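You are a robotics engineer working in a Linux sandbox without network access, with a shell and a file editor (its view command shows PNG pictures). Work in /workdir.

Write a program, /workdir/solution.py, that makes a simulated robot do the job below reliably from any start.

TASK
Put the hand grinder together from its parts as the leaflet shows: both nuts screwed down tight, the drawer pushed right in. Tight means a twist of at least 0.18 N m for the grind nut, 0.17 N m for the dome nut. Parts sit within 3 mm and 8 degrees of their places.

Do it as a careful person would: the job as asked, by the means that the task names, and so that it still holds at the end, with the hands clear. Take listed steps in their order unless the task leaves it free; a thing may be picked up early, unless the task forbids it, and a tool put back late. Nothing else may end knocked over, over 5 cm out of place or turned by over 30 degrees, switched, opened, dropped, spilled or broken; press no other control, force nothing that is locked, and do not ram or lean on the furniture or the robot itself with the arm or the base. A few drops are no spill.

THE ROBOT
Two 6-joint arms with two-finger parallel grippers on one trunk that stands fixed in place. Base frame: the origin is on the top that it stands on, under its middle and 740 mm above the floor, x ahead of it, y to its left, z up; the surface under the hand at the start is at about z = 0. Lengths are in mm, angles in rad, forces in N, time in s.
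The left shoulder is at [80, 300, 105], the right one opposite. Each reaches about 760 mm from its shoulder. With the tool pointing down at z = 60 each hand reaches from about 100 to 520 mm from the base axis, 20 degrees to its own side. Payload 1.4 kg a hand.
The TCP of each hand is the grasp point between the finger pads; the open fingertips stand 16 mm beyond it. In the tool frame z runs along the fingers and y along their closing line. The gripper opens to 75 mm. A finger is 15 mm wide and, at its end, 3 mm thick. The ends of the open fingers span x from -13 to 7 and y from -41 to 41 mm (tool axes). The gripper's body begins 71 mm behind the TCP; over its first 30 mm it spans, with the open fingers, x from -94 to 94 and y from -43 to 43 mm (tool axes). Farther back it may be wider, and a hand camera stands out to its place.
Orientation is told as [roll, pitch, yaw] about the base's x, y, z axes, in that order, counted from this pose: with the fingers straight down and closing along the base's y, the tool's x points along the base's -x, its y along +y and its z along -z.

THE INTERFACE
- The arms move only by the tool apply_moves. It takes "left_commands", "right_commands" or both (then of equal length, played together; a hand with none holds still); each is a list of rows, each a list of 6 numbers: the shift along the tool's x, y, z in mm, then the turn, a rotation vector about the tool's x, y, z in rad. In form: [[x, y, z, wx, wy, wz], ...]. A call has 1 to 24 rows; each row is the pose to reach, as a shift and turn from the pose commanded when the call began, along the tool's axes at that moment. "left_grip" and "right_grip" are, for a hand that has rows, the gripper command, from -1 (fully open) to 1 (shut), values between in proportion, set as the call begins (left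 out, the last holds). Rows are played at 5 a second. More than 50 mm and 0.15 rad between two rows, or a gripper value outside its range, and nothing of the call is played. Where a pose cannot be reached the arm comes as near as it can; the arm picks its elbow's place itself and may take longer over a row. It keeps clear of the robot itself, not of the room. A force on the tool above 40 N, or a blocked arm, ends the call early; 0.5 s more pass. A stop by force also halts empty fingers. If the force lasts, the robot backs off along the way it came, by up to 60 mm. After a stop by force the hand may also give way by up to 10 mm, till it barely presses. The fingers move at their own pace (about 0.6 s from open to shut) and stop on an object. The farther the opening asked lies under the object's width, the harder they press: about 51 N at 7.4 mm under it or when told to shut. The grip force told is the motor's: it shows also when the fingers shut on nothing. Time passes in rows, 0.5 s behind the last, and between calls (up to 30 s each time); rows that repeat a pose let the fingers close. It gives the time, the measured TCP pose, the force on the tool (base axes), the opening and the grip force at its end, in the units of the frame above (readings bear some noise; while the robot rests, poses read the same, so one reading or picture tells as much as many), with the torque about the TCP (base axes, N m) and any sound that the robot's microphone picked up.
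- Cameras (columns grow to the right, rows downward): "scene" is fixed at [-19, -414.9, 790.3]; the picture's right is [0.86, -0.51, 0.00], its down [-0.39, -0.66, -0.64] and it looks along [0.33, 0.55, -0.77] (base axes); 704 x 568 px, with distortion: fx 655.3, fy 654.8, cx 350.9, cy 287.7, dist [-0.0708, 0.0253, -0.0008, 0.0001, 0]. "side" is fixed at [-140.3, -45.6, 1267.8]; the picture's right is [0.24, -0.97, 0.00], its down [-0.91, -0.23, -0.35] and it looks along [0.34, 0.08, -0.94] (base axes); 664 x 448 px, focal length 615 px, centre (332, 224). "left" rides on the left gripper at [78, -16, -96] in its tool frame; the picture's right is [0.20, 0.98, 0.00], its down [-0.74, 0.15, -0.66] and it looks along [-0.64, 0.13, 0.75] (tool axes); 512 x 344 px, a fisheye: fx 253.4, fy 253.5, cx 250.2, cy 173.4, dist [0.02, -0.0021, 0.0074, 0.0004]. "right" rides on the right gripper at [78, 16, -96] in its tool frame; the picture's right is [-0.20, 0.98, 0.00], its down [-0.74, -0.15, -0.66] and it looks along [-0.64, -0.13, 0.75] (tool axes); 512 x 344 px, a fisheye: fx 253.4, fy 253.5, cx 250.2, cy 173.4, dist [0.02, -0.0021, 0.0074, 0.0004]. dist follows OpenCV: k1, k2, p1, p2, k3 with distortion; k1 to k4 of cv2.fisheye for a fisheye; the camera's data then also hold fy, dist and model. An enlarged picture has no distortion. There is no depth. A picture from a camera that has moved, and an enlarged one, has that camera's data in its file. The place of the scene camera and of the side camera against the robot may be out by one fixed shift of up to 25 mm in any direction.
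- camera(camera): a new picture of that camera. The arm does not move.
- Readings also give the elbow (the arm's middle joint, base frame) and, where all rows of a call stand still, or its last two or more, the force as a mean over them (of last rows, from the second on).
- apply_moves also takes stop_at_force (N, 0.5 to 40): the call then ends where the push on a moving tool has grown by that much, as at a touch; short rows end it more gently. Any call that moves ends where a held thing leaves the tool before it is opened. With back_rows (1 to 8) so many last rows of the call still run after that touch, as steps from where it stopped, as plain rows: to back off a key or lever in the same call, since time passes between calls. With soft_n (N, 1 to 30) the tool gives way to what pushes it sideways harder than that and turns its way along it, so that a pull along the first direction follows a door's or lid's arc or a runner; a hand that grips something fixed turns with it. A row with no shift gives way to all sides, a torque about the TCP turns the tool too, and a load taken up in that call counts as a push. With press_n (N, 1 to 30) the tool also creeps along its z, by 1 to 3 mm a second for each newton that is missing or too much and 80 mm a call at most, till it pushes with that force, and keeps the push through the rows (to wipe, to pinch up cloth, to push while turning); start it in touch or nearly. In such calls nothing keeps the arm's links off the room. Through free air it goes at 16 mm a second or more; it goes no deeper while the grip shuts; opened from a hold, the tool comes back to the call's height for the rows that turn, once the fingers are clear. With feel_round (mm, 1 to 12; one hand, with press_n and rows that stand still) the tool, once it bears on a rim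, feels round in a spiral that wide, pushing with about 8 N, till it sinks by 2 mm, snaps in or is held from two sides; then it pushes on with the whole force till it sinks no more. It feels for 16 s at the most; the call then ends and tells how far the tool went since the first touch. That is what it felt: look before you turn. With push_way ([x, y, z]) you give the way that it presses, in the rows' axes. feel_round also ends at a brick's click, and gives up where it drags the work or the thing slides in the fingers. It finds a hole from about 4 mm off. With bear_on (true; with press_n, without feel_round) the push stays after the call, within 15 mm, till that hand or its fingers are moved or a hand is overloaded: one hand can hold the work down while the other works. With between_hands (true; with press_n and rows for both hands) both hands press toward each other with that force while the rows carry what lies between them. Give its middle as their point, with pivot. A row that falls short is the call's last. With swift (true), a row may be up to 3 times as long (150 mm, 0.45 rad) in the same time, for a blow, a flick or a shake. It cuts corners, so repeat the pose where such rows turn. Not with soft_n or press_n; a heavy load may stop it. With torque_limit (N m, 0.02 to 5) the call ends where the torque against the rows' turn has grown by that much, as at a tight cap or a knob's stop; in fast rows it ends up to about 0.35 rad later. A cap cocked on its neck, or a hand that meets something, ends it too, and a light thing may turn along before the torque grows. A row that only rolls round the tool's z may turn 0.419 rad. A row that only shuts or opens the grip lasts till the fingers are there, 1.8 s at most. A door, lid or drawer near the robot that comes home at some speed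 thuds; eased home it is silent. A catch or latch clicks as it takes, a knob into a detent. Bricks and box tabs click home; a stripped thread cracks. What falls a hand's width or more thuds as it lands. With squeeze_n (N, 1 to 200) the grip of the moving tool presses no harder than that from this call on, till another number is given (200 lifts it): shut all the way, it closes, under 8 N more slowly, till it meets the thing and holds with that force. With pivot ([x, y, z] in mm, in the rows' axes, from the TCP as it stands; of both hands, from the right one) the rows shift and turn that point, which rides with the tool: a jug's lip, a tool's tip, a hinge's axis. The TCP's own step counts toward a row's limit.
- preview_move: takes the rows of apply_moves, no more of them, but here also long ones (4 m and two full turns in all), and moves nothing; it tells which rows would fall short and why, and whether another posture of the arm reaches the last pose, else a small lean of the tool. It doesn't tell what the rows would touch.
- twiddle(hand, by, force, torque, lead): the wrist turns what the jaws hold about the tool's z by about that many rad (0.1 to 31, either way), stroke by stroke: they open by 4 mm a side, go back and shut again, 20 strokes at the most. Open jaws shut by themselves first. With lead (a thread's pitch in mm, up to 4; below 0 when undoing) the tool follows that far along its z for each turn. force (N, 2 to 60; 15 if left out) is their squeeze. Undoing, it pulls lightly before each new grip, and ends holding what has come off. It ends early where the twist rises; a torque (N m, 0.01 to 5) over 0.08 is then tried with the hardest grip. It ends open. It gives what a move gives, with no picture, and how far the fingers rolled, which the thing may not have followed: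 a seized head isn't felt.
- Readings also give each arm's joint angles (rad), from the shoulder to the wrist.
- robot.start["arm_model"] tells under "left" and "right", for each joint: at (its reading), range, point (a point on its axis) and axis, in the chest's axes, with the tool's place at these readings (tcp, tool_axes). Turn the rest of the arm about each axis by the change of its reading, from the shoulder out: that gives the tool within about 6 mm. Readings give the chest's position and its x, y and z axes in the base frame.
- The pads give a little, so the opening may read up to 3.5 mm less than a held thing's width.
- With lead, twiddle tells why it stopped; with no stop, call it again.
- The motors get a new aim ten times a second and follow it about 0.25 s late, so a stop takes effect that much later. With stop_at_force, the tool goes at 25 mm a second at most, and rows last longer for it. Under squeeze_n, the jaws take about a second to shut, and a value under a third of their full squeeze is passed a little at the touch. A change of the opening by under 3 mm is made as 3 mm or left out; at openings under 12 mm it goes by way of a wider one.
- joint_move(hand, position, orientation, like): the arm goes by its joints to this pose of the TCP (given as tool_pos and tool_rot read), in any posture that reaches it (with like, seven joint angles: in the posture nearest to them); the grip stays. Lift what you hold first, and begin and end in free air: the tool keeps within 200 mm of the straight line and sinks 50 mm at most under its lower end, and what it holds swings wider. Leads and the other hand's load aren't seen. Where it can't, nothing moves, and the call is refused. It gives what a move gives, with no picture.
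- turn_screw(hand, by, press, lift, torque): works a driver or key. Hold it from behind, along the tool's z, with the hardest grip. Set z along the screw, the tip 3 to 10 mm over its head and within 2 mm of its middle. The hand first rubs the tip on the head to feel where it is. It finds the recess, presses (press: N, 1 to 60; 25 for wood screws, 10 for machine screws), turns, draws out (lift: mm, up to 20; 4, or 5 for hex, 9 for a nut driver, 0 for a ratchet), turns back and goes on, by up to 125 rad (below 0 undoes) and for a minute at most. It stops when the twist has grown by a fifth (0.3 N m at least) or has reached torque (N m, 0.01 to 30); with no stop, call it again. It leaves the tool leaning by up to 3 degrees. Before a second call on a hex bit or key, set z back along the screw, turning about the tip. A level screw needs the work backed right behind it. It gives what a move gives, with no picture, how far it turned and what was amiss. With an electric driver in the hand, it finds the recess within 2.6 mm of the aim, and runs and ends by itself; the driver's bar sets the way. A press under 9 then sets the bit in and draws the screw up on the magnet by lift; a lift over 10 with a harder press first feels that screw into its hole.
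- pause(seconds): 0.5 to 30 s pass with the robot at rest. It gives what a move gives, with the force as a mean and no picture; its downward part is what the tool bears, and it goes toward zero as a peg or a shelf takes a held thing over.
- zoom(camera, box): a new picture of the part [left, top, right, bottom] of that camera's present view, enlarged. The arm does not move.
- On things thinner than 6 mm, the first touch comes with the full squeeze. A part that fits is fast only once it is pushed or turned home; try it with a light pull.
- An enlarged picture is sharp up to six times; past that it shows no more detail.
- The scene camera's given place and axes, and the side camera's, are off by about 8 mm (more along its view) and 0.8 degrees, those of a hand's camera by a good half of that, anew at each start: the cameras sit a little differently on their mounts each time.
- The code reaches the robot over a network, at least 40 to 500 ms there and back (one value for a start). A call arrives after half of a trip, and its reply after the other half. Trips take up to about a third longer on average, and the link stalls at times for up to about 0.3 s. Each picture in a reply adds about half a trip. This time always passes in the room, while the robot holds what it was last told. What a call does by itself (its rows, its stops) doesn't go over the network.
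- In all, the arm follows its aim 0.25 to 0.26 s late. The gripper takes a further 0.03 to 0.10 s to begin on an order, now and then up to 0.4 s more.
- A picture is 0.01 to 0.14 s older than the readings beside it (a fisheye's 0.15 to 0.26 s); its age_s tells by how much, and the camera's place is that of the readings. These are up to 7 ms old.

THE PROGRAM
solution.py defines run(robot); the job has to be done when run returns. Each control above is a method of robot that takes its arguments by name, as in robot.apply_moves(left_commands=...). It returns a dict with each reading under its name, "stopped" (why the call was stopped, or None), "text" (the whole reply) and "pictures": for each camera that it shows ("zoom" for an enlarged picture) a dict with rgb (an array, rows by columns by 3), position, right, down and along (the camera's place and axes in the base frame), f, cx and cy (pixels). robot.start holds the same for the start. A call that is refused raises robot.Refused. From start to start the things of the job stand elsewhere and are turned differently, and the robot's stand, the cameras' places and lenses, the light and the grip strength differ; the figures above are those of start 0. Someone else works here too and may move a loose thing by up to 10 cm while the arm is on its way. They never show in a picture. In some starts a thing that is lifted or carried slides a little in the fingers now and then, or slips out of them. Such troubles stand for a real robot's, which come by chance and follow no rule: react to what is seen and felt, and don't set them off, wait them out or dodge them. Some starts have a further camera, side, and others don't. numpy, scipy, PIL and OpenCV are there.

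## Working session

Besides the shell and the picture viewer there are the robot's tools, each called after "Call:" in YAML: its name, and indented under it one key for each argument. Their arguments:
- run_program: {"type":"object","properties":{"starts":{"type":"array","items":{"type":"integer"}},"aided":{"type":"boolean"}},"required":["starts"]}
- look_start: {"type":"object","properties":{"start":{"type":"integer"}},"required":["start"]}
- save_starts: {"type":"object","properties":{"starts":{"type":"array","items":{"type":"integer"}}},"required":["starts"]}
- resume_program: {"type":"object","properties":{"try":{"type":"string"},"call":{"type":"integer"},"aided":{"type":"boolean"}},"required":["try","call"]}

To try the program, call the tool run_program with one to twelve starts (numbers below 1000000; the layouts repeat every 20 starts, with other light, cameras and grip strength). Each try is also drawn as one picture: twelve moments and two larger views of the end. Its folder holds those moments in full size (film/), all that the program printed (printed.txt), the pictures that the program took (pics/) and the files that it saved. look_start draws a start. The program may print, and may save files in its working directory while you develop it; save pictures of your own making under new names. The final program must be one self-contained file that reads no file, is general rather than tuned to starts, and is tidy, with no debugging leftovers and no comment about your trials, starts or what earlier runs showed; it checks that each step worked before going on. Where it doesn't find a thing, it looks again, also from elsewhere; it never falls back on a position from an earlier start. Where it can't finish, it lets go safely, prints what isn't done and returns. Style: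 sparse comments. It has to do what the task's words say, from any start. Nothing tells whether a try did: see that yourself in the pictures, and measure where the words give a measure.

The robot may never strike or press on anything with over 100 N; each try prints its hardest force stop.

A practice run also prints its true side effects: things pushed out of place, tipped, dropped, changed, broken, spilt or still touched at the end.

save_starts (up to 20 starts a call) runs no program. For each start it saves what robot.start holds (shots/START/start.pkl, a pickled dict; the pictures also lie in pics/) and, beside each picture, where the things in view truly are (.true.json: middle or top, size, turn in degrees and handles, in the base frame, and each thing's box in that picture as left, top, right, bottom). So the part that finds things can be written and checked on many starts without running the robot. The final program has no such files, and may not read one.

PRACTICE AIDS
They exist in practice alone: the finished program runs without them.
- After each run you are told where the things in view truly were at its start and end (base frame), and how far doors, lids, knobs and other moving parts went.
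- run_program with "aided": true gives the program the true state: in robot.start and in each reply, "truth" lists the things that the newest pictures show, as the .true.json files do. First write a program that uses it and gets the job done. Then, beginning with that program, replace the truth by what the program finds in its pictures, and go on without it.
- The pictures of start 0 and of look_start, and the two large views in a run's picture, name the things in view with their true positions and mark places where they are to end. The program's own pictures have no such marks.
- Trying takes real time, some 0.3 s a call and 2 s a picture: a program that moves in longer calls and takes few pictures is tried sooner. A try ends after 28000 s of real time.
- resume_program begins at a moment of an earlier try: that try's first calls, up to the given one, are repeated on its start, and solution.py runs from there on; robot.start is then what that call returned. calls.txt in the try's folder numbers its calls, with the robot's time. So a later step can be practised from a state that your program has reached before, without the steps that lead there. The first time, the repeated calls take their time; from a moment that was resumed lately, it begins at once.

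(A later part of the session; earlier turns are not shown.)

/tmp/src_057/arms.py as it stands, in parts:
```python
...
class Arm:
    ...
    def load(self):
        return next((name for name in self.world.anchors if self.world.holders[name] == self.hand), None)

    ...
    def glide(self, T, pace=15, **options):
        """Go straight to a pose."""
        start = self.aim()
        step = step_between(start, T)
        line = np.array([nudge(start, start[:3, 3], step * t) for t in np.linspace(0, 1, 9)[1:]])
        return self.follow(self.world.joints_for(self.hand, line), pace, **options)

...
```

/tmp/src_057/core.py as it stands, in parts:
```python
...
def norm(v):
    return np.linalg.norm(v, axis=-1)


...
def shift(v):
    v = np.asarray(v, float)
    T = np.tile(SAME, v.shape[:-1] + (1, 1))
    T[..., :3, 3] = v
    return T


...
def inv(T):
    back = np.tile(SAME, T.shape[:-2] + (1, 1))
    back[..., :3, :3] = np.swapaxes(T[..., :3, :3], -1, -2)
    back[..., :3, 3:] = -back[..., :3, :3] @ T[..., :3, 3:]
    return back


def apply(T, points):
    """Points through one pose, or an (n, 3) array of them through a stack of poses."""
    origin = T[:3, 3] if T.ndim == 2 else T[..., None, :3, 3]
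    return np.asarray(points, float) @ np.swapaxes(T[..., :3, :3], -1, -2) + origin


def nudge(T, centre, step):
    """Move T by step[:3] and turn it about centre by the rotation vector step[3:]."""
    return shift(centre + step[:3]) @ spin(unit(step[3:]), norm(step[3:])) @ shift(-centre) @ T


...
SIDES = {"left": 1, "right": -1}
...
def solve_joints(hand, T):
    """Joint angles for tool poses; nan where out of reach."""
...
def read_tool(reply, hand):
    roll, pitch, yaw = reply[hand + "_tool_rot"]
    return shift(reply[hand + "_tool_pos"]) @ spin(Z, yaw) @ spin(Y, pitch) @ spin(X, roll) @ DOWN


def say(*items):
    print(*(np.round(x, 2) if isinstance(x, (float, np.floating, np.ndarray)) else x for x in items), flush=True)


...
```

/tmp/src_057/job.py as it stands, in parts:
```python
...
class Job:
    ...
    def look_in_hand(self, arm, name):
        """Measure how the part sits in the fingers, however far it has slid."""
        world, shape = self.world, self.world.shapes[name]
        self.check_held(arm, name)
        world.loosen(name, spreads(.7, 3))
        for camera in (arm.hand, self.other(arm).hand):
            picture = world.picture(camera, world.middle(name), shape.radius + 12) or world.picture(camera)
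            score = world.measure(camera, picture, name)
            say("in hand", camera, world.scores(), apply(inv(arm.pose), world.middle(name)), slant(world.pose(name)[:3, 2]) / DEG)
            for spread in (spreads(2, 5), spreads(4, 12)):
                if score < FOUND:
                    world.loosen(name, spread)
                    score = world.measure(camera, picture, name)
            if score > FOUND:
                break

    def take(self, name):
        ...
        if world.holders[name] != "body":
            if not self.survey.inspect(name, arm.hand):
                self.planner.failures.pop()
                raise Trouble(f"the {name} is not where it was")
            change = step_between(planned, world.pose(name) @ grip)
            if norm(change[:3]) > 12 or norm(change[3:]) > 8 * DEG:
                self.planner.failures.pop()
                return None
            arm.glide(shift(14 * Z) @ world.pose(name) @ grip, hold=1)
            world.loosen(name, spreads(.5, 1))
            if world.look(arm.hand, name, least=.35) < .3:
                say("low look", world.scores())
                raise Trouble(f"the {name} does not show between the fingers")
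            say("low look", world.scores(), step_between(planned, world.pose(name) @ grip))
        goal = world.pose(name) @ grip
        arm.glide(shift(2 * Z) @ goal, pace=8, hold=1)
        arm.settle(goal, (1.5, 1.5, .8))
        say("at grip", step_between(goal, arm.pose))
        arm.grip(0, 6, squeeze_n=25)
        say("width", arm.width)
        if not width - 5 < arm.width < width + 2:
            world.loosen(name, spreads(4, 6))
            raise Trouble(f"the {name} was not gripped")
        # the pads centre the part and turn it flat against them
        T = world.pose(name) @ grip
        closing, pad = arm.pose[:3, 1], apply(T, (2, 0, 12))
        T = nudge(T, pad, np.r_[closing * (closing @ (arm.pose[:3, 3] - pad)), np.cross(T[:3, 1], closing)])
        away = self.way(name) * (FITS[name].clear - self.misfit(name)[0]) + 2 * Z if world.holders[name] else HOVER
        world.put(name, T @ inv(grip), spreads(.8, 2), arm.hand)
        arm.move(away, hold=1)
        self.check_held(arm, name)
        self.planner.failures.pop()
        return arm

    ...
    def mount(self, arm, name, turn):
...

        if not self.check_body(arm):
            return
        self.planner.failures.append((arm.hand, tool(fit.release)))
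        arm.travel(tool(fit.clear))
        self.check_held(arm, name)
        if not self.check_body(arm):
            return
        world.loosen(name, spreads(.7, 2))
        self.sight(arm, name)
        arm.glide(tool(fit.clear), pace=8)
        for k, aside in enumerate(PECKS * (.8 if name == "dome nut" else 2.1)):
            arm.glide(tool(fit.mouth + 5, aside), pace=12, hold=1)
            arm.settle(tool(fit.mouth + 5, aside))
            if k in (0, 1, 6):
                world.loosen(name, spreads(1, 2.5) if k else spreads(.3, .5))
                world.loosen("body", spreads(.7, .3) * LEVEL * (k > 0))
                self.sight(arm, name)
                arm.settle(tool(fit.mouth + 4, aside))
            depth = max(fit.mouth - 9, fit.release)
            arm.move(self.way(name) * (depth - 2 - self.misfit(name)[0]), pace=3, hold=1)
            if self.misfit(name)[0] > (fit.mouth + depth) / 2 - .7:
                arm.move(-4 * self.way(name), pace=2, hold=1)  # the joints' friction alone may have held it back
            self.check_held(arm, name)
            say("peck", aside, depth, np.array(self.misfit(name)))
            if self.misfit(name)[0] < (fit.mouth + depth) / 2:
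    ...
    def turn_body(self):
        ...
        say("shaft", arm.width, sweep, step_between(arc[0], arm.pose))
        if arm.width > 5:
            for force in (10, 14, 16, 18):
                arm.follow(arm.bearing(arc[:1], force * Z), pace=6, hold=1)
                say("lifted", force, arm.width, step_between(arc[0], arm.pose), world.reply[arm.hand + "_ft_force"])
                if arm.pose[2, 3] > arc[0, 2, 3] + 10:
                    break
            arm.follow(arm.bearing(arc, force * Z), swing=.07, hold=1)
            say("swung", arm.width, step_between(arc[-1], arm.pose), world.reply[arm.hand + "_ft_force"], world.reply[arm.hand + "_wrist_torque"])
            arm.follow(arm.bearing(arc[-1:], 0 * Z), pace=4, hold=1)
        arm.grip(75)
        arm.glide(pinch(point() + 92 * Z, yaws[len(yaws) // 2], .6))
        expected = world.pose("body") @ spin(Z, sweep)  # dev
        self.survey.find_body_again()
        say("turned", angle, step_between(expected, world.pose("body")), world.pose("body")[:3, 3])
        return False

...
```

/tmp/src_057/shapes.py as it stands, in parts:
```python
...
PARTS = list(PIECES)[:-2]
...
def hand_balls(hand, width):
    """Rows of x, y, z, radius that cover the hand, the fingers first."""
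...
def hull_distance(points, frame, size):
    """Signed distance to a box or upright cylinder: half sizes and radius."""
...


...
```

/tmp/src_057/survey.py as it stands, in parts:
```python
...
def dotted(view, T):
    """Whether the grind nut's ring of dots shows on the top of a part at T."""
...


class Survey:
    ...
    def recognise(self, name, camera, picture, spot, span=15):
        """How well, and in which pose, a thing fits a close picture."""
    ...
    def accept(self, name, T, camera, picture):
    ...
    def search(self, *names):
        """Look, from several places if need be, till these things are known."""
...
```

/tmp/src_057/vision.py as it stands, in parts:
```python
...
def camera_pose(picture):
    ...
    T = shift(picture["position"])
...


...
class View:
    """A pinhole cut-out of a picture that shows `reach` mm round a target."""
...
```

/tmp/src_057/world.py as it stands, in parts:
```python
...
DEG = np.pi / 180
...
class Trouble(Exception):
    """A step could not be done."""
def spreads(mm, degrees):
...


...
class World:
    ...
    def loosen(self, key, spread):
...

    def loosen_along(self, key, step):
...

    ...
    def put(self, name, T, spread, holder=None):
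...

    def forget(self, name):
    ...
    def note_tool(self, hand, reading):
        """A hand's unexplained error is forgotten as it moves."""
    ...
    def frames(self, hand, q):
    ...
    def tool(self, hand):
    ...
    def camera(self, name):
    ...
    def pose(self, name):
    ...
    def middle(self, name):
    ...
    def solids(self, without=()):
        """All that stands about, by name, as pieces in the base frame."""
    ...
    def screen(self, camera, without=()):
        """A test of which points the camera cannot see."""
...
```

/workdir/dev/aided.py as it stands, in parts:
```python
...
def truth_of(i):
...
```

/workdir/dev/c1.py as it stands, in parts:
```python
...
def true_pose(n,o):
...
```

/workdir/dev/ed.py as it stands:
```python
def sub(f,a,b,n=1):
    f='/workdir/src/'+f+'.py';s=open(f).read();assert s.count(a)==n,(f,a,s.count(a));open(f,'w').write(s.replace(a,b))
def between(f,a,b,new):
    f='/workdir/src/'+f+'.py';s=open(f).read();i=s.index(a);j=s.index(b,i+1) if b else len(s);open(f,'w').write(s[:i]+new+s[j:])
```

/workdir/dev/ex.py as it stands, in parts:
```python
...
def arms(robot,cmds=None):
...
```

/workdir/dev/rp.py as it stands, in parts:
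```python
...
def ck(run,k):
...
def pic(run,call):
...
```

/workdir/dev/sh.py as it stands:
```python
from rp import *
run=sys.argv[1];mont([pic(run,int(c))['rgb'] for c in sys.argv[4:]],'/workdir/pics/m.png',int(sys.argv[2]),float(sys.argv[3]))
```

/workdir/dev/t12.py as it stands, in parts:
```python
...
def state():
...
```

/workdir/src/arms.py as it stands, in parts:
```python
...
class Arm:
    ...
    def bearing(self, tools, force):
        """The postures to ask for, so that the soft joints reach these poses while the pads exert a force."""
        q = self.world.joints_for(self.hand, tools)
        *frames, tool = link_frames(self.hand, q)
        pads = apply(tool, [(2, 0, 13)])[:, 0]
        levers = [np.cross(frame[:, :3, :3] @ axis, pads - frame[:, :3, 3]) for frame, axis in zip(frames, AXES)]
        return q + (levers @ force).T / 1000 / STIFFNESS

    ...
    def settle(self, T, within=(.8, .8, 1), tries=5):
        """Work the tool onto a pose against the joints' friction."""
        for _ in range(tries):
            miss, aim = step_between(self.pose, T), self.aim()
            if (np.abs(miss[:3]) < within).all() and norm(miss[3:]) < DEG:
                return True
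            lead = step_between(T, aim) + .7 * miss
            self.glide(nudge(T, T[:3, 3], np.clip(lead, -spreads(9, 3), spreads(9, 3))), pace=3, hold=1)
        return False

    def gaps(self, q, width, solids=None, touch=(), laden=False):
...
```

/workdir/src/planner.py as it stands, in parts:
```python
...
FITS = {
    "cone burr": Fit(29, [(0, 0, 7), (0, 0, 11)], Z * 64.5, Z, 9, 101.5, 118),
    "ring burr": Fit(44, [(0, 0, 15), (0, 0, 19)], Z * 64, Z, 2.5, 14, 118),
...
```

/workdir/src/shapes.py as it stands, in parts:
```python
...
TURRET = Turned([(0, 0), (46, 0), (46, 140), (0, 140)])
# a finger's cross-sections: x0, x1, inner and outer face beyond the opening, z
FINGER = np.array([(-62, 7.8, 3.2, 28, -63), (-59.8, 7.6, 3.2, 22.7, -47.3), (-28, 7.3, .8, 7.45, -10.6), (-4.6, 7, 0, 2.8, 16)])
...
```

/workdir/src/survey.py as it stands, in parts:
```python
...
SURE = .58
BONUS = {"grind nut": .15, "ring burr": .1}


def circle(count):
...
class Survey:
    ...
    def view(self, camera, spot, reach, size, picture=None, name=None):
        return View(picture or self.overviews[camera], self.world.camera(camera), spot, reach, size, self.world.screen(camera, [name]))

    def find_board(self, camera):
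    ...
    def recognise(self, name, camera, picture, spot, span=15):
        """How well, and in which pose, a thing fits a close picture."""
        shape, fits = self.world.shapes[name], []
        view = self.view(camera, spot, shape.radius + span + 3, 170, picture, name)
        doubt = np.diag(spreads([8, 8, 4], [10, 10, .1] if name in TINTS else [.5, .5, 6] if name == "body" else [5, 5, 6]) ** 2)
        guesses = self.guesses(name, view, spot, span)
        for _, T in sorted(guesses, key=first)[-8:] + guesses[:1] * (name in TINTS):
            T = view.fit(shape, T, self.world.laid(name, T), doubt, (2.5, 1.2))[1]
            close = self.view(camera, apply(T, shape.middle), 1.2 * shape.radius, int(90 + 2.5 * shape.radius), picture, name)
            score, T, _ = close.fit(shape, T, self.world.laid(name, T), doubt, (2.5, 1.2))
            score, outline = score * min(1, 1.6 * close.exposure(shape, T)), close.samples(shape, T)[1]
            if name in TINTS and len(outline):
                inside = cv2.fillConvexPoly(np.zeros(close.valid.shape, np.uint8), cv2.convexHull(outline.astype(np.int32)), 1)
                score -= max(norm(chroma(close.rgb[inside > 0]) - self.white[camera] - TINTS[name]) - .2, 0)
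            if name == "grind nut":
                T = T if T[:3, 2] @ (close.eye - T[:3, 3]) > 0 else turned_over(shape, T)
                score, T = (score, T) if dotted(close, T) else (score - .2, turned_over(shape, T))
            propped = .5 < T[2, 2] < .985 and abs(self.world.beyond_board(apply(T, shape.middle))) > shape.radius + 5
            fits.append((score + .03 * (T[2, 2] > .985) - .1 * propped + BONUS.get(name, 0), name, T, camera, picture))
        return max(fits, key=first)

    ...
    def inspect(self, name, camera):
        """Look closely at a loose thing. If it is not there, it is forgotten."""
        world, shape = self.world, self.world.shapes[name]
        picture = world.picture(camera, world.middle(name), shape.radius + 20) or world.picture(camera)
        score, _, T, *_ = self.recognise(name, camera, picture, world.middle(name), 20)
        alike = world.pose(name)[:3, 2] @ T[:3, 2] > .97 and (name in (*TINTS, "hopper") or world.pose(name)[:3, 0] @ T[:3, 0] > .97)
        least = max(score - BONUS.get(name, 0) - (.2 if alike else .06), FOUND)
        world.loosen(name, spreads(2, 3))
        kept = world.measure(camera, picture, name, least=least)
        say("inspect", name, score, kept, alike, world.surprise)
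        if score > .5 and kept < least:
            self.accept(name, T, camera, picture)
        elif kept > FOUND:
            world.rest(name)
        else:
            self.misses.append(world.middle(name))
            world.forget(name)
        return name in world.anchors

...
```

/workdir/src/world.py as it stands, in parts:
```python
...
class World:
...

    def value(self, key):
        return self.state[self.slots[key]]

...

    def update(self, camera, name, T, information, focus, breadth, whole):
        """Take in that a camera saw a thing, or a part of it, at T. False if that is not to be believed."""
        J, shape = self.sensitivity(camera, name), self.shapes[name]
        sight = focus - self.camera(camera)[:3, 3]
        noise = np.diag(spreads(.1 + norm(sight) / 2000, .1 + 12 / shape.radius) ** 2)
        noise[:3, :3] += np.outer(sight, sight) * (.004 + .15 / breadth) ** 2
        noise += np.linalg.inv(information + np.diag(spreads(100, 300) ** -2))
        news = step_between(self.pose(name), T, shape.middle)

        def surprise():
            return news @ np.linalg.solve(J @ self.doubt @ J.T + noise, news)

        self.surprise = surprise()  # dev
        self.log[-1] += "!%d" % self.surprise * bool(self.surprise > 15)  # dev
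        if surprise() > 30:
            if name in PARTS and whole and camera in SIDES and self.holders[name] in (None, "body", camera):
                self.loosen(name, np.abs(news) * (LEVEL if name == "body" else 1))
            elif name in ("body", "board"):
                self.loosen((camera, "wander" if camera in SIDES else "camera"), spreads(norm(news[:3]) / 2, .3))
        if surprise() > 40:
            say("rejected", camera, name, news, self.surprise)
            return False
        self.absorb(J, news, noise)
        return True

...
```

View /workdir/pics/m.png

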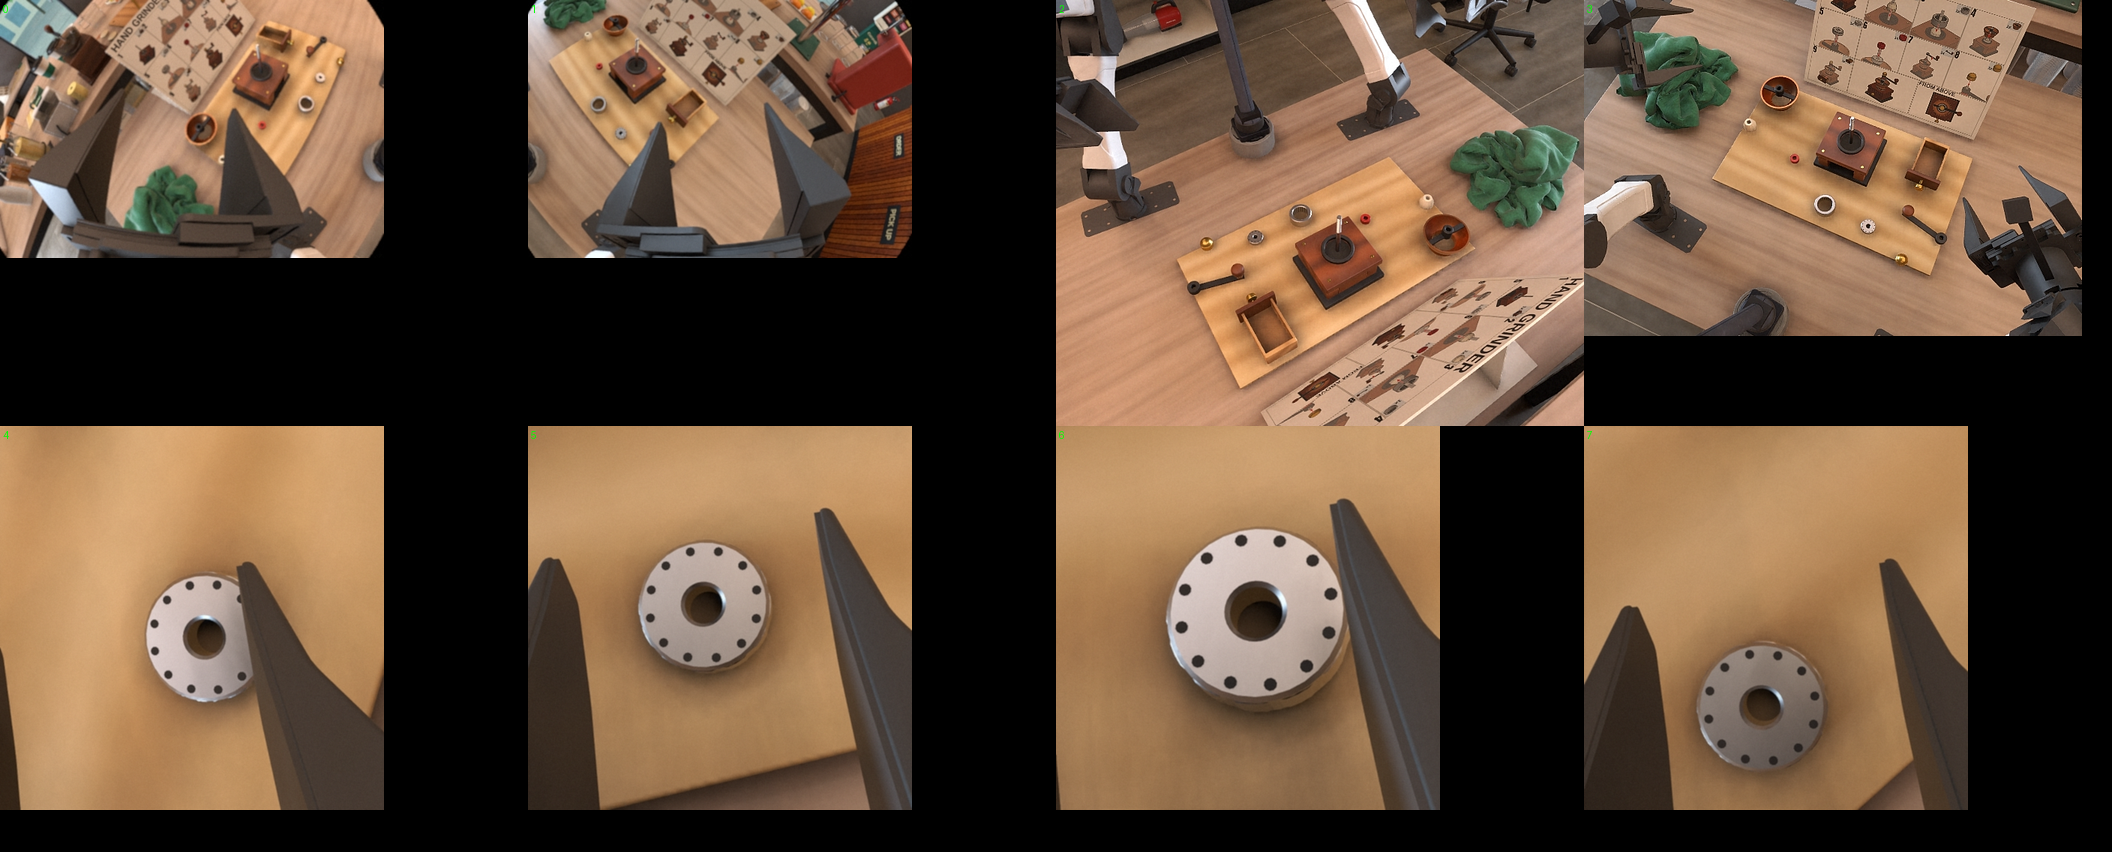

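```bash
cd /workdir/dev; cat > t31.py <<'E'
from rp import *
J=ck('057_start125',1);w=J.world;M=pickle.load(open('/workdir/runs/057_start125/moves.pkl','rb'));arm=J.arms[1]
J2=ck('057_start125',2);w.state=J2.world.state[:len(w.state)].copy()
for n in PARTS:
    if n in w.anchors and n in truth_of(5) and n!='cone burr': w.put(n,true_pose(n,truth_of(5)[n]),spreads(1,1))
for m in M:
    if m[0] in (112,116,118):
        q=solve_joints('right',read_tool({'right_'+k:v for k,v in m[3].items()},'right'));T=w.frames('right',q)[-1];b=hand_balls('right',45);P=apply(T,b[:,:3])
        print(m[0],q,m[2],m[3]['wrist_torque'],'z',T[:3,2],'x',T[:3,0])
        for n,ps in w.solids(['right','left','cone burr']).items():
            d=np.array([hull_distance(P,*p.hull)-b[:,3] for p in ps]);k,i=np.unravel_index(d.argmin(),d.shape)
            if d.min()<45: print('  ',n,k,round(d.min(),1),b[i],apply(inv(T),ps[k].hull[0][:3,3]))
E
python3 t31.py; python3 sh.py 057_start125 2 1 128 130; ls ../runs/057_start125/film
```

```text
112 [ 1.45  0.02  2.64  0.23  0.98 -1.84] [ 1.43  0.06  2.67  0.16  0.95 -1.8 ] [-0.88, 2.15, -0.37] z [ 0.84  0.02 -0.54] x [0.53 0.02 0.84]
   board 0 26.7 [-37.4  -31.05 -29.     6.55] [ 14.03 -99.13 116.97]
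   trunk 0 31.0 [ -44.    0. -166.   42.] [  30.82  -94.9  -314.3 ]
116 [ 1.48  0.06  2.65  0.17  1.05 -1.86] [ 1.45  0.11  2.68  0.1   0.99 -1.84] [-0.88, 3.79, 0.49] z [ 0.88  0.02 -0.47] x [0.47 0.05 0.88]
   board 0 25.5 [-37.4  -31.05 -29.     6.55] [  7.23 -95.26 120.06]
   trunk 0 26.7 [ -44.    0. -166.   42.] [  54.69  -89.71 -308.91]
118 [ 1.48  0.07  2.65  0.17  1.07 -1.86] [ 1.45  0.12  2.68  0.09  1.   -1.84] [-1.05, 4.25, 0.17] z [ 0.89  0.02 -0.46] x [0.46 0.05 0.89]
   board 0 26.0 [-37.4  -31.05 -29.     6.55] [  3.34 -96.47 120.19]
   trunk 0 26.6 [ -44.    0. -166.   42.] [  58.08  -89.53 -307.89]
00_0s.png
01_48s.png
02_102s.png
03_168s.png
04_312s.png
05_552s.png
06_758s.png
07_994s.png
08_1237s.png
09_1525s.png
10_1786s.png
11_2042s.png
```

```bash
cd /workdir; f(){ echo "== $1"; dev/lg 057_start$1 $2 $3 | grep -v "^sight\|^body\|^weigh\|joints allow\|^chest\|^stroke\|^height\|^at grip\|^low look\|^Done\|^####" | sed 's/<[^>]*>//; s/approached as far as the arm can//' | cut -c1-120; }; f 116 8 10; f 121 2 3; f 121 14 15; f 120 14 15; f 123 8 9; f 117 2 3
```

```text
== 116
grip crank right 5.48 1.04 inf phi 40.0 tilt 40.0 22.8
inspect crank 0.84 0.79 True 1.12
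width 22.0
in hand right  [-1.28 -42.04 6.64] 13.23
Trying again: no clear way for the right arm
in hand right  [-1.19 -41.79 6.83] 13.85
peck [0. 0.] 13 [20.98 2.05 0.03 0.03]
peck [0. 0.] 13 [21.04 3.42 0.04 0.02]
peck [2.1 0.] 13 [12.03 2.68 0.01 0.04]
lowered [4.04 2.32 0.03 0.03]
seat crank ['le', 'ri', 'si']  [1.51 2.04 6.55 1.34] 0.79
grip dome nut left 0.23 0.18 0.23 phi 40.0 tilt 25.21 24.0
inspect dome nut 0.68 0.63 True 5.9
width 22.2
in hand left  [2.63 -0.36 13.18] 8.02
in hand left  [0.7 -2.32 15.65] 27.03
stopped: stopped in row 5 (left hand): the held thing left the tool; the commanded pose is now the measured one
Trying again: a part slipped out of the left hand
seat dome nut ['ri', 'le', 'sc', 'si']  [7.35 1.31 5.83 0.] 0.54
== 121
grip ring burr left 0.9 0.25 0.9 phi 40.0 tilt 39.97 44.0
inspect ring burr 0.91 0.78 True 0.32
stopped: , : row 2 (row 2: the arm would meet the robot's body; short by 7.0 mm and 0.0 rad)
right_tool_pos: [278.8, -235.4, 377.7]
right_tool_rot: [0.78, 0.777, -1.592]
right_f
Trying again: the left arm fell short
grip ring burr right 1.38 1.09 1.38 phi 50.0 tilt 50.19 44.0
inspect ring burr 0.92 0.8 True 0.18
width 43.1
in hand right  [6.02 0.29 13.34] 1.26
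peck [0. 0.] 5 [6.73 0.48 0. 0.]
lowered [1.7 1.16 0. 0.]
seat ring burr ['le', 'sc', 'si']  [-0.32 0.79 0.76 0.] 0.86
== 121
grip drawer right 5.81 0.4 inf phi 10.0 tilt 10.04 58.2
inspect drawer 0.6 0.53 True 4.96
width 57.4
in hand right  [-1.24 0.27 16.83] 4.96
in hand right  [-1.15 0.11 15.84] 2.37
inspect drawer 0.62 0.55 True 1.2
grip drawer right 1.88 0.75 1.88 phi 50.0 tilt 50.09 58.2
inspect drawer 0.72 0.64 True 1.96
width 57.4
in hand right  [6.96 -0.03 10.42] 1.93
rejected side drawer [-1.39 3.64 -5.93 -0.07 -0.03 -0.] 88.78
peck [0. 0.] 79.4 [86.52 5.54 0.02 -0.02]
peck [0. 0.] 79.4 [85.16 5.53 0.02 -0.02]
peck [2.1 0.] 79.4 [90.99 1.54 0.03 -0.02]
peck [-2.1 0.] 79.4 [79.45 3.68 0.01 -0.]
lowered [45.9 3.73 0.01 -0.]
Trying again: the right arm cannot reach
== 120
grip drawer right 6.59 0.9 inf phi 10.0 tilt 9.96 58.2
inspect drawer 0.8 0.77 True 1.89
width 57.5
in hand right  [5.54 0.02 13.8] 0.8
in hand right  [5.49 -0.01 13.87] 0.55
inspect drawer 0.75 0.71 True 1.0
grip drawer right 5.95 1.26 inf phi 50.0 tilt 50.04 58.2
inspect drawer 0.73 0.66 True 0.94
width 57.5
in hand right  [1.8 0.49 14.97] 1.18
in hand right  [1.76 0.52 14.76] 0.33
inspect drawer 0.69 0.63 True 0.05
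grip drawer left 1.12 0.27 1.12 phi 40.0 tilt 39.94 58.2
inspect drawer 0.65 0.67 True 1.95
width 57.5
in hand left  [6.75 0.14 10.83] 1.7
peck [0. 0.] 79.4 [89.99 1.81 0.05 -0.]
peck [0. 0.] 79.4 [79.92 0.48 0. 0.]
lowered [48.12 0.78 0. -0.]
seat drawer ['ri', 'le', 'sc', 'si']  [49.73 3.4 4.52 -0.38] 0.41
== 123
grip crank right 4.59 0.3 inf phi 20.0 tilt 20.02 22.8
inspect crank 0.81 0.74 True 2.43
width 22.1
in hand right  [38.37 0.59 -13.22] 0.82
in hand right  [38.69 0.56 -13.46] 0.2
inspect crank 0.79 0.73 True 0.45
grip crank right 1.46 0.85 1.46 phi 40.0 tilt 40.09 22.8
inspect crank 0.84 0.8 True 0.65
width 22.1
in hand right  [-0.95 41.86 7.79] 15.59
rejected left crank [-0.07 1.17 2.05 0.18 -0.14 -0.09] 43.04
rejected scene crank [0.14 0.49 0.86 0.21 -0.07 -0.07] 225.36
rejected side crank [-2.39 0.86 3.27 0.17 -0.06 -0.04] 127.0
peck [0. 0.] 13 [20.35 5.48 0.04 0.04]
peck [0. 0.] 13 [19.66 0.15 0.02 0.03]
peck [2.1 0.] 13 [18.28 1.08 0.02 0.04]
peck [-2.1 0.] 13 [20.24 6.36 0.03 0.04]
peck [4.2 0.] 13 [14.26 2.52 0.01 0.04]
lowered [0.54 2.2 0.01 0.04]
seat crank ['le', 'ri', 'sc', 'si']  [0.78 0.53 6.44 3.77] 0.33
== 117
grip ring burr right 0.73 0.06 0.73 phi 40.0 tilt 40.03 44.0
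inspect ring burr 0.96 0.84 True 0.79
Trying again: the ring burr does not show between the fingers
grip ring burr left 0.79 0.13 0.79 phi 40.0 tilt 39.99 44.0
inspect ring burr 0.34 0.23 True 0.79
Trying again: the ring burr is not where it was
found ring burr right [309.87 133.73 20.01] 0.03
grip ring burr left 0.91 0.24 0.91 phi 40.0 tilt 39.98 44.0
inspect ring burr 0.93 0.81 True 0.57
width 43.2
in hand left  [4.74 -0.19 13.63] 1.04
peck [0. 0.] 5 [13.62 0.81 0.01 0.]
rejected right fingers [4.43 -6.75 -0.45 0.01 0.02 0.] 44.48
rejected right ring burr [4.05 -4.8 -0.31 0.19 0.13 0.02] 43.24
peck [0. 0.] 5 [11.97 1.55 0.02 0.]
peck [2.1 0.] 5 [6.75 1.18 0.02 0.]
lowered [5.48 0.79 0.02 0.]
seat ring burr ['ri', 'sc', 'si']  [-0.18 0.81 0.49 0.] 0.78
```

```bash
cd /workdir; f(){ echo "== $1"; dev/lg 057_start$1 $2 $3 | grep "^sight\|^peck\|^in hand" | cut -c1-120; }; f 123 8 9 | tail -22; f 125 8 9 | tail -12; f 116 8 10; f 121 14 15 | tail -16; cd dev; python3 -c "
from rp import *
M=pickle.load(open('/workdir/runs/057_start123/moves.pkl','rb'));print([l for l in open('/workdir/runs/057_start123/log.txt') if 'step 9' in l or 'step 8' in l])"
```

```text
== 123
in hand right <c72> [38.37 0.59 -13.22] 0.82
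in hand right <c72> [38.69 0.56 -13.46] 0.2
in hand right <c66!20> [-0.95 41.86 7.79] 15.59
sight left <f75 b65 c66!43> [0.7 3.56 30.92] 1.59
sight right <b60 c64> [-1.69 4.82 33.6] 1.23
sight scene <f69 b82!29 c73!225> [-1.87 4.98 33.43] 1.14
sight side <f00 b73 c62!126> [-1.81 5.06 33.47] 1.13
sight left <f77 b65 c48!28> [-0.35 -1.47 26.87] 0.78
sight right <b65 c62> [-0.13 -1.45 25.77] 0.49
peck [0. 0.] 13 [20.35 5.48 0.04 0.04]
sight left <f78 b67 c65!15> [-0.59 0.01 28.92] 1.38
sight right <b63 c55!57> [-0.61 1.98 27.78] 0.7
peck [0. 0.] 13 [19.66 0.15 0.02 0.03]
peck [2.1 0.] 13 [18.28 1.08 0.02 0.04]
peck [-2.1 0.] 13 [20.24 6.36 0.03 0.04]
peck [4.2 0.] 13 [14.26 2.52 0.01 0.04]
in hand right <c76> [-39.72 -0.45 18.5] 4.5
in hand right <c62!18> [-0.27 -42.26 7.1] 16.23
sight left <f73 b71 c67> [3.89 3.78 29.2] 1.54
in hand right <b47 c34 c64!37> [3.79 -42.27 9.1] 1.32
sight right <> [1.75 1.89 32.69] 1.84
sight scene <f79 b72 c79!203> [1.82 2.17 32.49] 1.74
sight side <f00 b00 c62!84> [1.82 2.17 32.49] 1.74
sight left <f70 b73 c70> [-0.55 -1.06 26.28] 1.09
sight right <b57 c73> [0.04 -0.36 23.8] 0.83
sight scene <f74 b70 c67!120> [-0.04 -0.38 23.84] 0.81
sight side <f00 b64 c61!129> [-0.04 -0.38 23.84] 0.81
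peck [0. 0.] 13 [12.77 0.83 0.01 0.03]
== 116
in hand right <c62> [-1.28 -42.04 6.64] 13.23
in hand right <c62> [-1.19 -41.79 6.83] 13.85
sight left <f62 b69 c00> [5.72 5.34 28.9] 2.14
sight right <b58 c66!75> [0.83 0.69 36.67] 1.46
sight scene <f00 b48 c57> [1.03 0.77 36.68] 1.31
sight side <f00 b28 c55> [1.05 0.52 36.79] 1.24
sight left <f00 b71 c00> [-0.01 -0.44 26.97] 1.41
sight right <b55 c71> [-2.39 -0.75 26.73] 1.35
sight scene <f00 b00 c66> [-2.28 -0.52 26.71] 1.29
sight side <f00 b00 c58> [-2.21 -0.75 26.8] 1.21
peck [0. 0.] 13 [20.98 2.05 0.03 0.03]
sight left <f00 b72 c00> [0.43 0.1 27.29] 1.81
sight right <b61 c71> [-1.79 0.33 27.74] 1.69
sight scene <f00 b00 c66> [-1.65 0.43 27.72] 1.49
sight side <f00 b00 c58> [-1.58 -0.07 27.84] 1.39
peck [0. 0.] 13 [21.04 3.42 0.04 0.02]
peck [2.1 0.] 13 [12.03 2.68 0.01 0.04]
in hand left <d58!47> [2.63 -0.36 13.18] 8.02
sight right <f67 b63 d43!37> [3.9 -1.51 25.97] 1.58
in hand left <b44 d27 d27> [0.7 -2.32 15.65] 27.03
sight left <d28 d66> [7.22 4.95 25.6] 2.32
sight scene <f87 b65 d71> [7.14 4.97 25.21] 0.8
sight side <f00 b00 d00> [7.14 4.97 25.21] 0.8
sight right <f80 b70 d74> [0.23 -1.84 14.76] 1.02
sight left <b34 d64> [0.5 -2.37 14.85] 0.98
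sight scene <f84 b69!16 d74> [0.55 -2.37 14.89] 0.92
sight side <f00 b74 d00> [0.47 -2.29 14.9] 0.91
in hand right <d47> [-1.15 0.11 15.84] 2.37
in hand right <d71> [6.96 -0.03 10.42] 1.93
sight left <f73 b73 d57> [-2.41 -112.14 4.53] 1.52
sight right <b49 d70!88> [0.01 -112.95 0.02] 0.96
sight scene <f00 b66 d68> [-0.27 -112.63 0.15] 0.82
sight side <f50 b80 d65> [-0.75 -113.15 0.86] 0.65
sight left <f74 b74 d63> [0.32 -93.8 1.76] 0.9
sight right <b51!40 d63> [1.61 -94.73 5.66] 2.23
sight scene <f00 b66 d65!15> [-0.33 -95.31 5.51] 0.99
sight side <f49 b76 d64!88> [0.28 -94. 5.03] 0.77
peck [0. 0.] 79.4 [86.52 5.54 0.02 -0.02]
sight left <f77 b72 d63> [-0.24 -89.96 0.36] 1.34
sight right <b53 d69> [0.03 -88.69 2.96] 0.68
peck [0. 0.] 79.4 [85.16 5.53 0.02 -0.02]
peck [2.1 0.] 79.4 [90.99 1.54 0.03 -0.02]
peck [-2.1 0.] 79.4 [79.45 3.68 0.01 -0.]
["#### step 8 fit ('crank',) call 299 cpu 160\n", "#### step 9 fit ('dome nut',) call 387 cpu 180\n"]
```

```bash
cd /workdir; cat > /tmp/e.py <<'E'
from ed import *
# look-alikes
sub('survey','''BONUS = {"grind nut": .15, "ring burr": .1}
''','''BONUS = {"grind nut": .15, "ring burr": .1}
TWINS = {"cone burr": "grind nut", "grind nut": "cone burr"}  # seen along their axes, they differ only by the dots
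''')
sub('survey','''            propped = ''','''            if name == "cone burr" and T[:3, 2] @ (close.eye - T[:3, 3]) < 0:
                score -= .3 * dotted(close, T @ shift(-10 * Z))
            propped = ''')
sub('survey','''        alike = world.pose(name)''','''        if name in TWINS and not world.holders.get(TWINS[name]):
            rival = self.recognise(TWINS[name], camera, picture, world.middle(name), 20)
            say("twin", name, score, rival[0])
            if rival[0] > max(score + .15, .75) and norm(rival[2][:2, 3] - world.middle(name)[:2]) < 15:
                world.forget(name)
                self.accept(*rival[1:])
                return False
        alike = world.pose(name)''')
# blocked hand
sub('arms','''            self.glide(nudge(T, T[:3, 3], np.clip(lead, -spreads(9, 3), spreads(9, 3))), pace=3, hold=1)
        return False
''','''            if not self.glide(nudge(T, T[:3, 3], np.clip(lead, -spreads(9, 3), spreads(9, 3))), pace=3, hold=1):
                return
''')
sub('arms','''norm(miss[3:]) < DEG:
                return True
''','''norm(miss[3:]) < DEG:
                return
''')
sub('job','''            arm.glide(shift(14 * Z) @ world.pose(name) @ grip, hold=1)
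''','''            if not arm.glide(shift(14 * Z) @ world.pose(name) @ grip, hold=1):
                raise Trouble(f"the hand met something above the {name}")
''')
sub('job','''        arm.glide(shift(2 * Z) @ goal, pace=8, hold=1)
''','''        if not arm.glide(shift(2 * Z) @ goal, pace=8, hold=1):
            raise Trouble(f"the hand met something at the {name}")
''')
# swivel in the pads
sub('world','''    def value(self, key):''','''    def let_swivel(self, name, degrees):
        """Allow for a held thing having turned about the pads."""
        lever = self.middle(name) - apply(self.tool(self.holders[name]), PADS)
        for axis in X, Y, Z:
            self.loosen_along(name, np.r_[np.cross(axis, lever), axis] * degrees * DEG)

    def value(self, key):''')
sub('shapes','''# a finger's cross''','''PADS = np.array([2, 0, 13])
# a finger's cross''')
sub('arms','apply(tool, [(2, 0, 13)])','apply(tool, [PADS])')
sub('job','apply(T, (2, 0, 12))','apply(T, PADS)')
sub('job','''        world.loosen(name, spreads(.7, 3))
''','''        world.loosen(name, spreads(.7, 3))
        world.let_swivel(name, DROOP.get(name, 0))
''')
sub('job','''        world.loosen(name, spreads(.7, 2))
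''','''        world.loosen(name, spreads(.7, 2))
        world.let_swivel(name, DROOP.get(name, 0))
''')
sub('job','''else spreads(.3, .5))
''','''else spreads(.3, .5))
                world.let_swivel(name, DROOP.get(name, 0) / (1 if k else 3))
''')
sub('job','''PECKS = ''','''DROOP = {"crank": 7, "drawer": 2}
PECKS = ''')
sub('world','''            if name in PARTS and whole and camera in SIDES and self.holders[name] in (None, "body", camera):
''','''            near = camera in SIDES and self.holders[name] in (None, "body", camera)
            if name in PARTS and whole and (near or (plain and self.holders[name] in SIDES)):
''')
sub('world','focus, breadth, whole):','focus, breadth, whole, plain):')
sub('world','focus, breadth, whole)\n','focus, breadth, whole, score > .66 and shape.radius > 40)\n')
E
PYTHONPATH=dev python3 /tmp/e.py; grep -n "settle(" src/*.py | grep -v "^\S*  *arm.settle\|def settle"; cd dev; cat > t32.py <<'E'
from rp import *
J=ck('057_start125',1);w=J.world;sv=J.survey;w.put('cone burr',w.pose('cone burr'),spreads(3,3))
for c,h in ((109,'right'),(111,'right'),(144,'left')):
    P=pic('057_start125',c);w.note_tool(h,camera_pose(P)@inv(w.mounts[h]))
    print([(n,round(r[0],2),r[2][:3,3].round(),round(r[2][2,2],2)) for n in TWINS for r in [sv.recognise(n,h,P,w.middle('cone burr'),20)]],w.middle('cone burr'))
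E
python3 t32.py
```

```text
[('cone burr', np.float64(0.55), array([250., -98.,  21.]), np.float64(0.22)), ('grind nut', np.float64(0.18), array([264., -91.,  20.]), np.float64(0.65))] [263.75 -96.06  22.79]
[('cone burr', np.float64(0.42), array([262., -91.,  12.]), np.float64(0.98)), ('grind nut', np.float64(0.31), array([262., -91.,  11.]), np.float64(0.99))] [263.75 -96.06  22.79]
[('cone burr', np.float64(0.03), array([264., -96.,  10.]), np.float64(1.0)), ('grind nut', np.float64(-0.05), array([261., -92.,  25.]), np.float64(-0.0))] [263.75 -96.06  22.79]
```

```bash
cd /workdir/dev; cat > t32.py <<'E'
from rp import *
import survey
ims=[]
for c,h in ((109,'right'),(111,'right'),(144,'left')):
    J=ck('057_start125',1);w=J.world;sv=J.survey;w.widths[h]=45
    P=pic('057_start125',c);w.note_tool(h,camera_pose(P)@inv(w.mounts[h]))
    for n in TWINS:
        r=sv.recognise(n,h,P,w.middle('cone burr'),20);print(n,round(r[0],2),r[2][:3,3].round(),round(r[2][2,2],2),end='; ')
    m=w.middle('cone burr');w.forget('cone burr');r=sv.recognise(n,h,P,m,20);print(n,round(r[0],2),r[2][:3,3].round(),round(r[2][2,2],2))
E
python3 t32.py
```

```text
cone burr 0.46 [ 252. -102.   26.] 0.33; grind nut 0.31 [259. -95.  15.] 1.0; grind nut 0.78 [259. -94.  14.] 1.0
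cone burr 0.42 [262. -91.  12.] 0.98; grind nut 0.31 [262. -91.  11.] 0.99; grind nut 0.75 [260. -91.  11.] 1.0
cone burr 0.6 [ 241. -103.   20.] 1.0; grind nut 0.75 [ 241. -102.   18.] 0.99; grind nut 0.8 [ 242. -102.   17.] 0.99
```

```bash
cd /workdir; cat > /tmp/e.py <<'E'
from ed import *
sub('survey','''        return View(picture or self.overviews[camera], self.world.camera(camera), spot, reach, size, self.world.screen(camera, [name]))
''','''        screen = self.world.screen(camera, [name, TWINS.get(name)])
        return View(picture or self.overviews[camera], self.world.camera(camera), spot, reach, size, screen)
''')
sub('survey','max(score + .15, .75)','max(score + .15, .68)')
E
PYTHONPATH=dev python3 /tmp/e.py; cd dev; python3 t32.py; cat > t33.py <<'E'
# look-alike check on the first close look at each cone burr / grind nut of earlier runs
from rp import *
import os,re
for d in sorted(glob.glob('/workdir/runs/057_*')+glob.glob('/workdir/runs/042_*'))[int(sys.argv[1])::2]:
    run=os.path.basename(d);out=[run[9:]]
    for k,n in ((1,'cone burr'),(4,'grind nut')):
        try:
            J=ck(run,k);w=J.world;sv=J.survey;c0=int(re.search(r'step %d .*call (\d+)'%k,open(d+'/log.txt').read())[1])
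            if n not in w.anchors: continue
            c=next(int(l.split()[0]) for l in open(d+'/calls.txt') if int(l.split()[0])>c0 and l.split()[3]=='zoom')
            m=[m for m in pickle.load(open(d+'/moves.pkl','rb')) if m[0]<c]
            for x in m[-6:]: w.note_tool(x[1],read_tool({x[1]+'_'+a:v for a,v in x[3].items()},x[1]));w.widths[x[1]]=x[3]['width']
            h=m[-1][1];P=pic(run,c);out.append(n[0]+' %.2f/%.2f'%tuple(sv.recognise(a,h,P,w.middle(n),20)[0] for a in (n,TWINS[n])))
        except Exception as e: out.append(type(e).__name__)
    print(*out,end='; ',flush=True)
E
python3 t33.py 0 > /tmp/a0.txt & python3 t33.py 1; wait; cat /tmp/a0.txt
```

```text
cone burr 0.46 [ 252. -102.   26.] 0.33; grind nut 0.78 [259. -94.  14.] 1.0; grind nut 0.78 [259. -94.  14.] 1.0
cone burr 0.42 [262. -91.  12.] 0.98; grind nut 0.75 [260. -91.  11.] 1.0; grind nut 0.75 [260. -91.  11.] 1.0
cone burr 0.6 [ 241. -103.   20.] 1.0; grind nut 0.8 [ 242. -102.   17.] 0.99; grind nut 0.8 [ 242. -102.   17.] 0.99
74 c 0.77/0.38 g 0.93/0.37; 76 c 0.06/-0.00 g 0.92/0.39; 78 c 0.73/0.26 g 0.86/0.38; 82 c 0.77/0.29 g 0.82/0.31; 86 c 0.72/0.31 g 0.88/0.46; 90 c 0.28/0.13 g 0.88/0.37; 115 c 0.82/0.28 g 0.80/0.30; 117 c 0.74/0.35 g 0.93/0.38; 119 c 0.81/0.31 g 0.94/0.47; 121 c 0.60/0.44 g 0.89/0.34; 124 c 0.75/0.26 g 0.93/0.37; 131 c 0.77/0.30 g 0.88/0.48; 72 c 0.71/0.23 g 0.91/0.33; 75 c 0.79/0.29 g 0.78/0.36; 77 c 0.73/0.29 g 0.94/0.49; 80 c 0.82/0.31 FileNotFoundError; 84 c 0.72/0.30 g 0.87/0.36; 89 c 0.15/0.11 g 0.90/0.39; 109 c 0.47/0.31 g 0.90/0.48; 116 c 0.75/0.43 g 0.95/0.42; 118 c 0.74/0.29 g 0.91/0.34; 120 c 0.84/0.30 g 0.87/0.51; 123 c 0.67/0.23 g 0.84/0.39; 125 c 0.44/0.77; 
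```

```bash
cd /workdir; python3 build.py /tmp/b.py; dev/stub
```

```text
1993 lines
```

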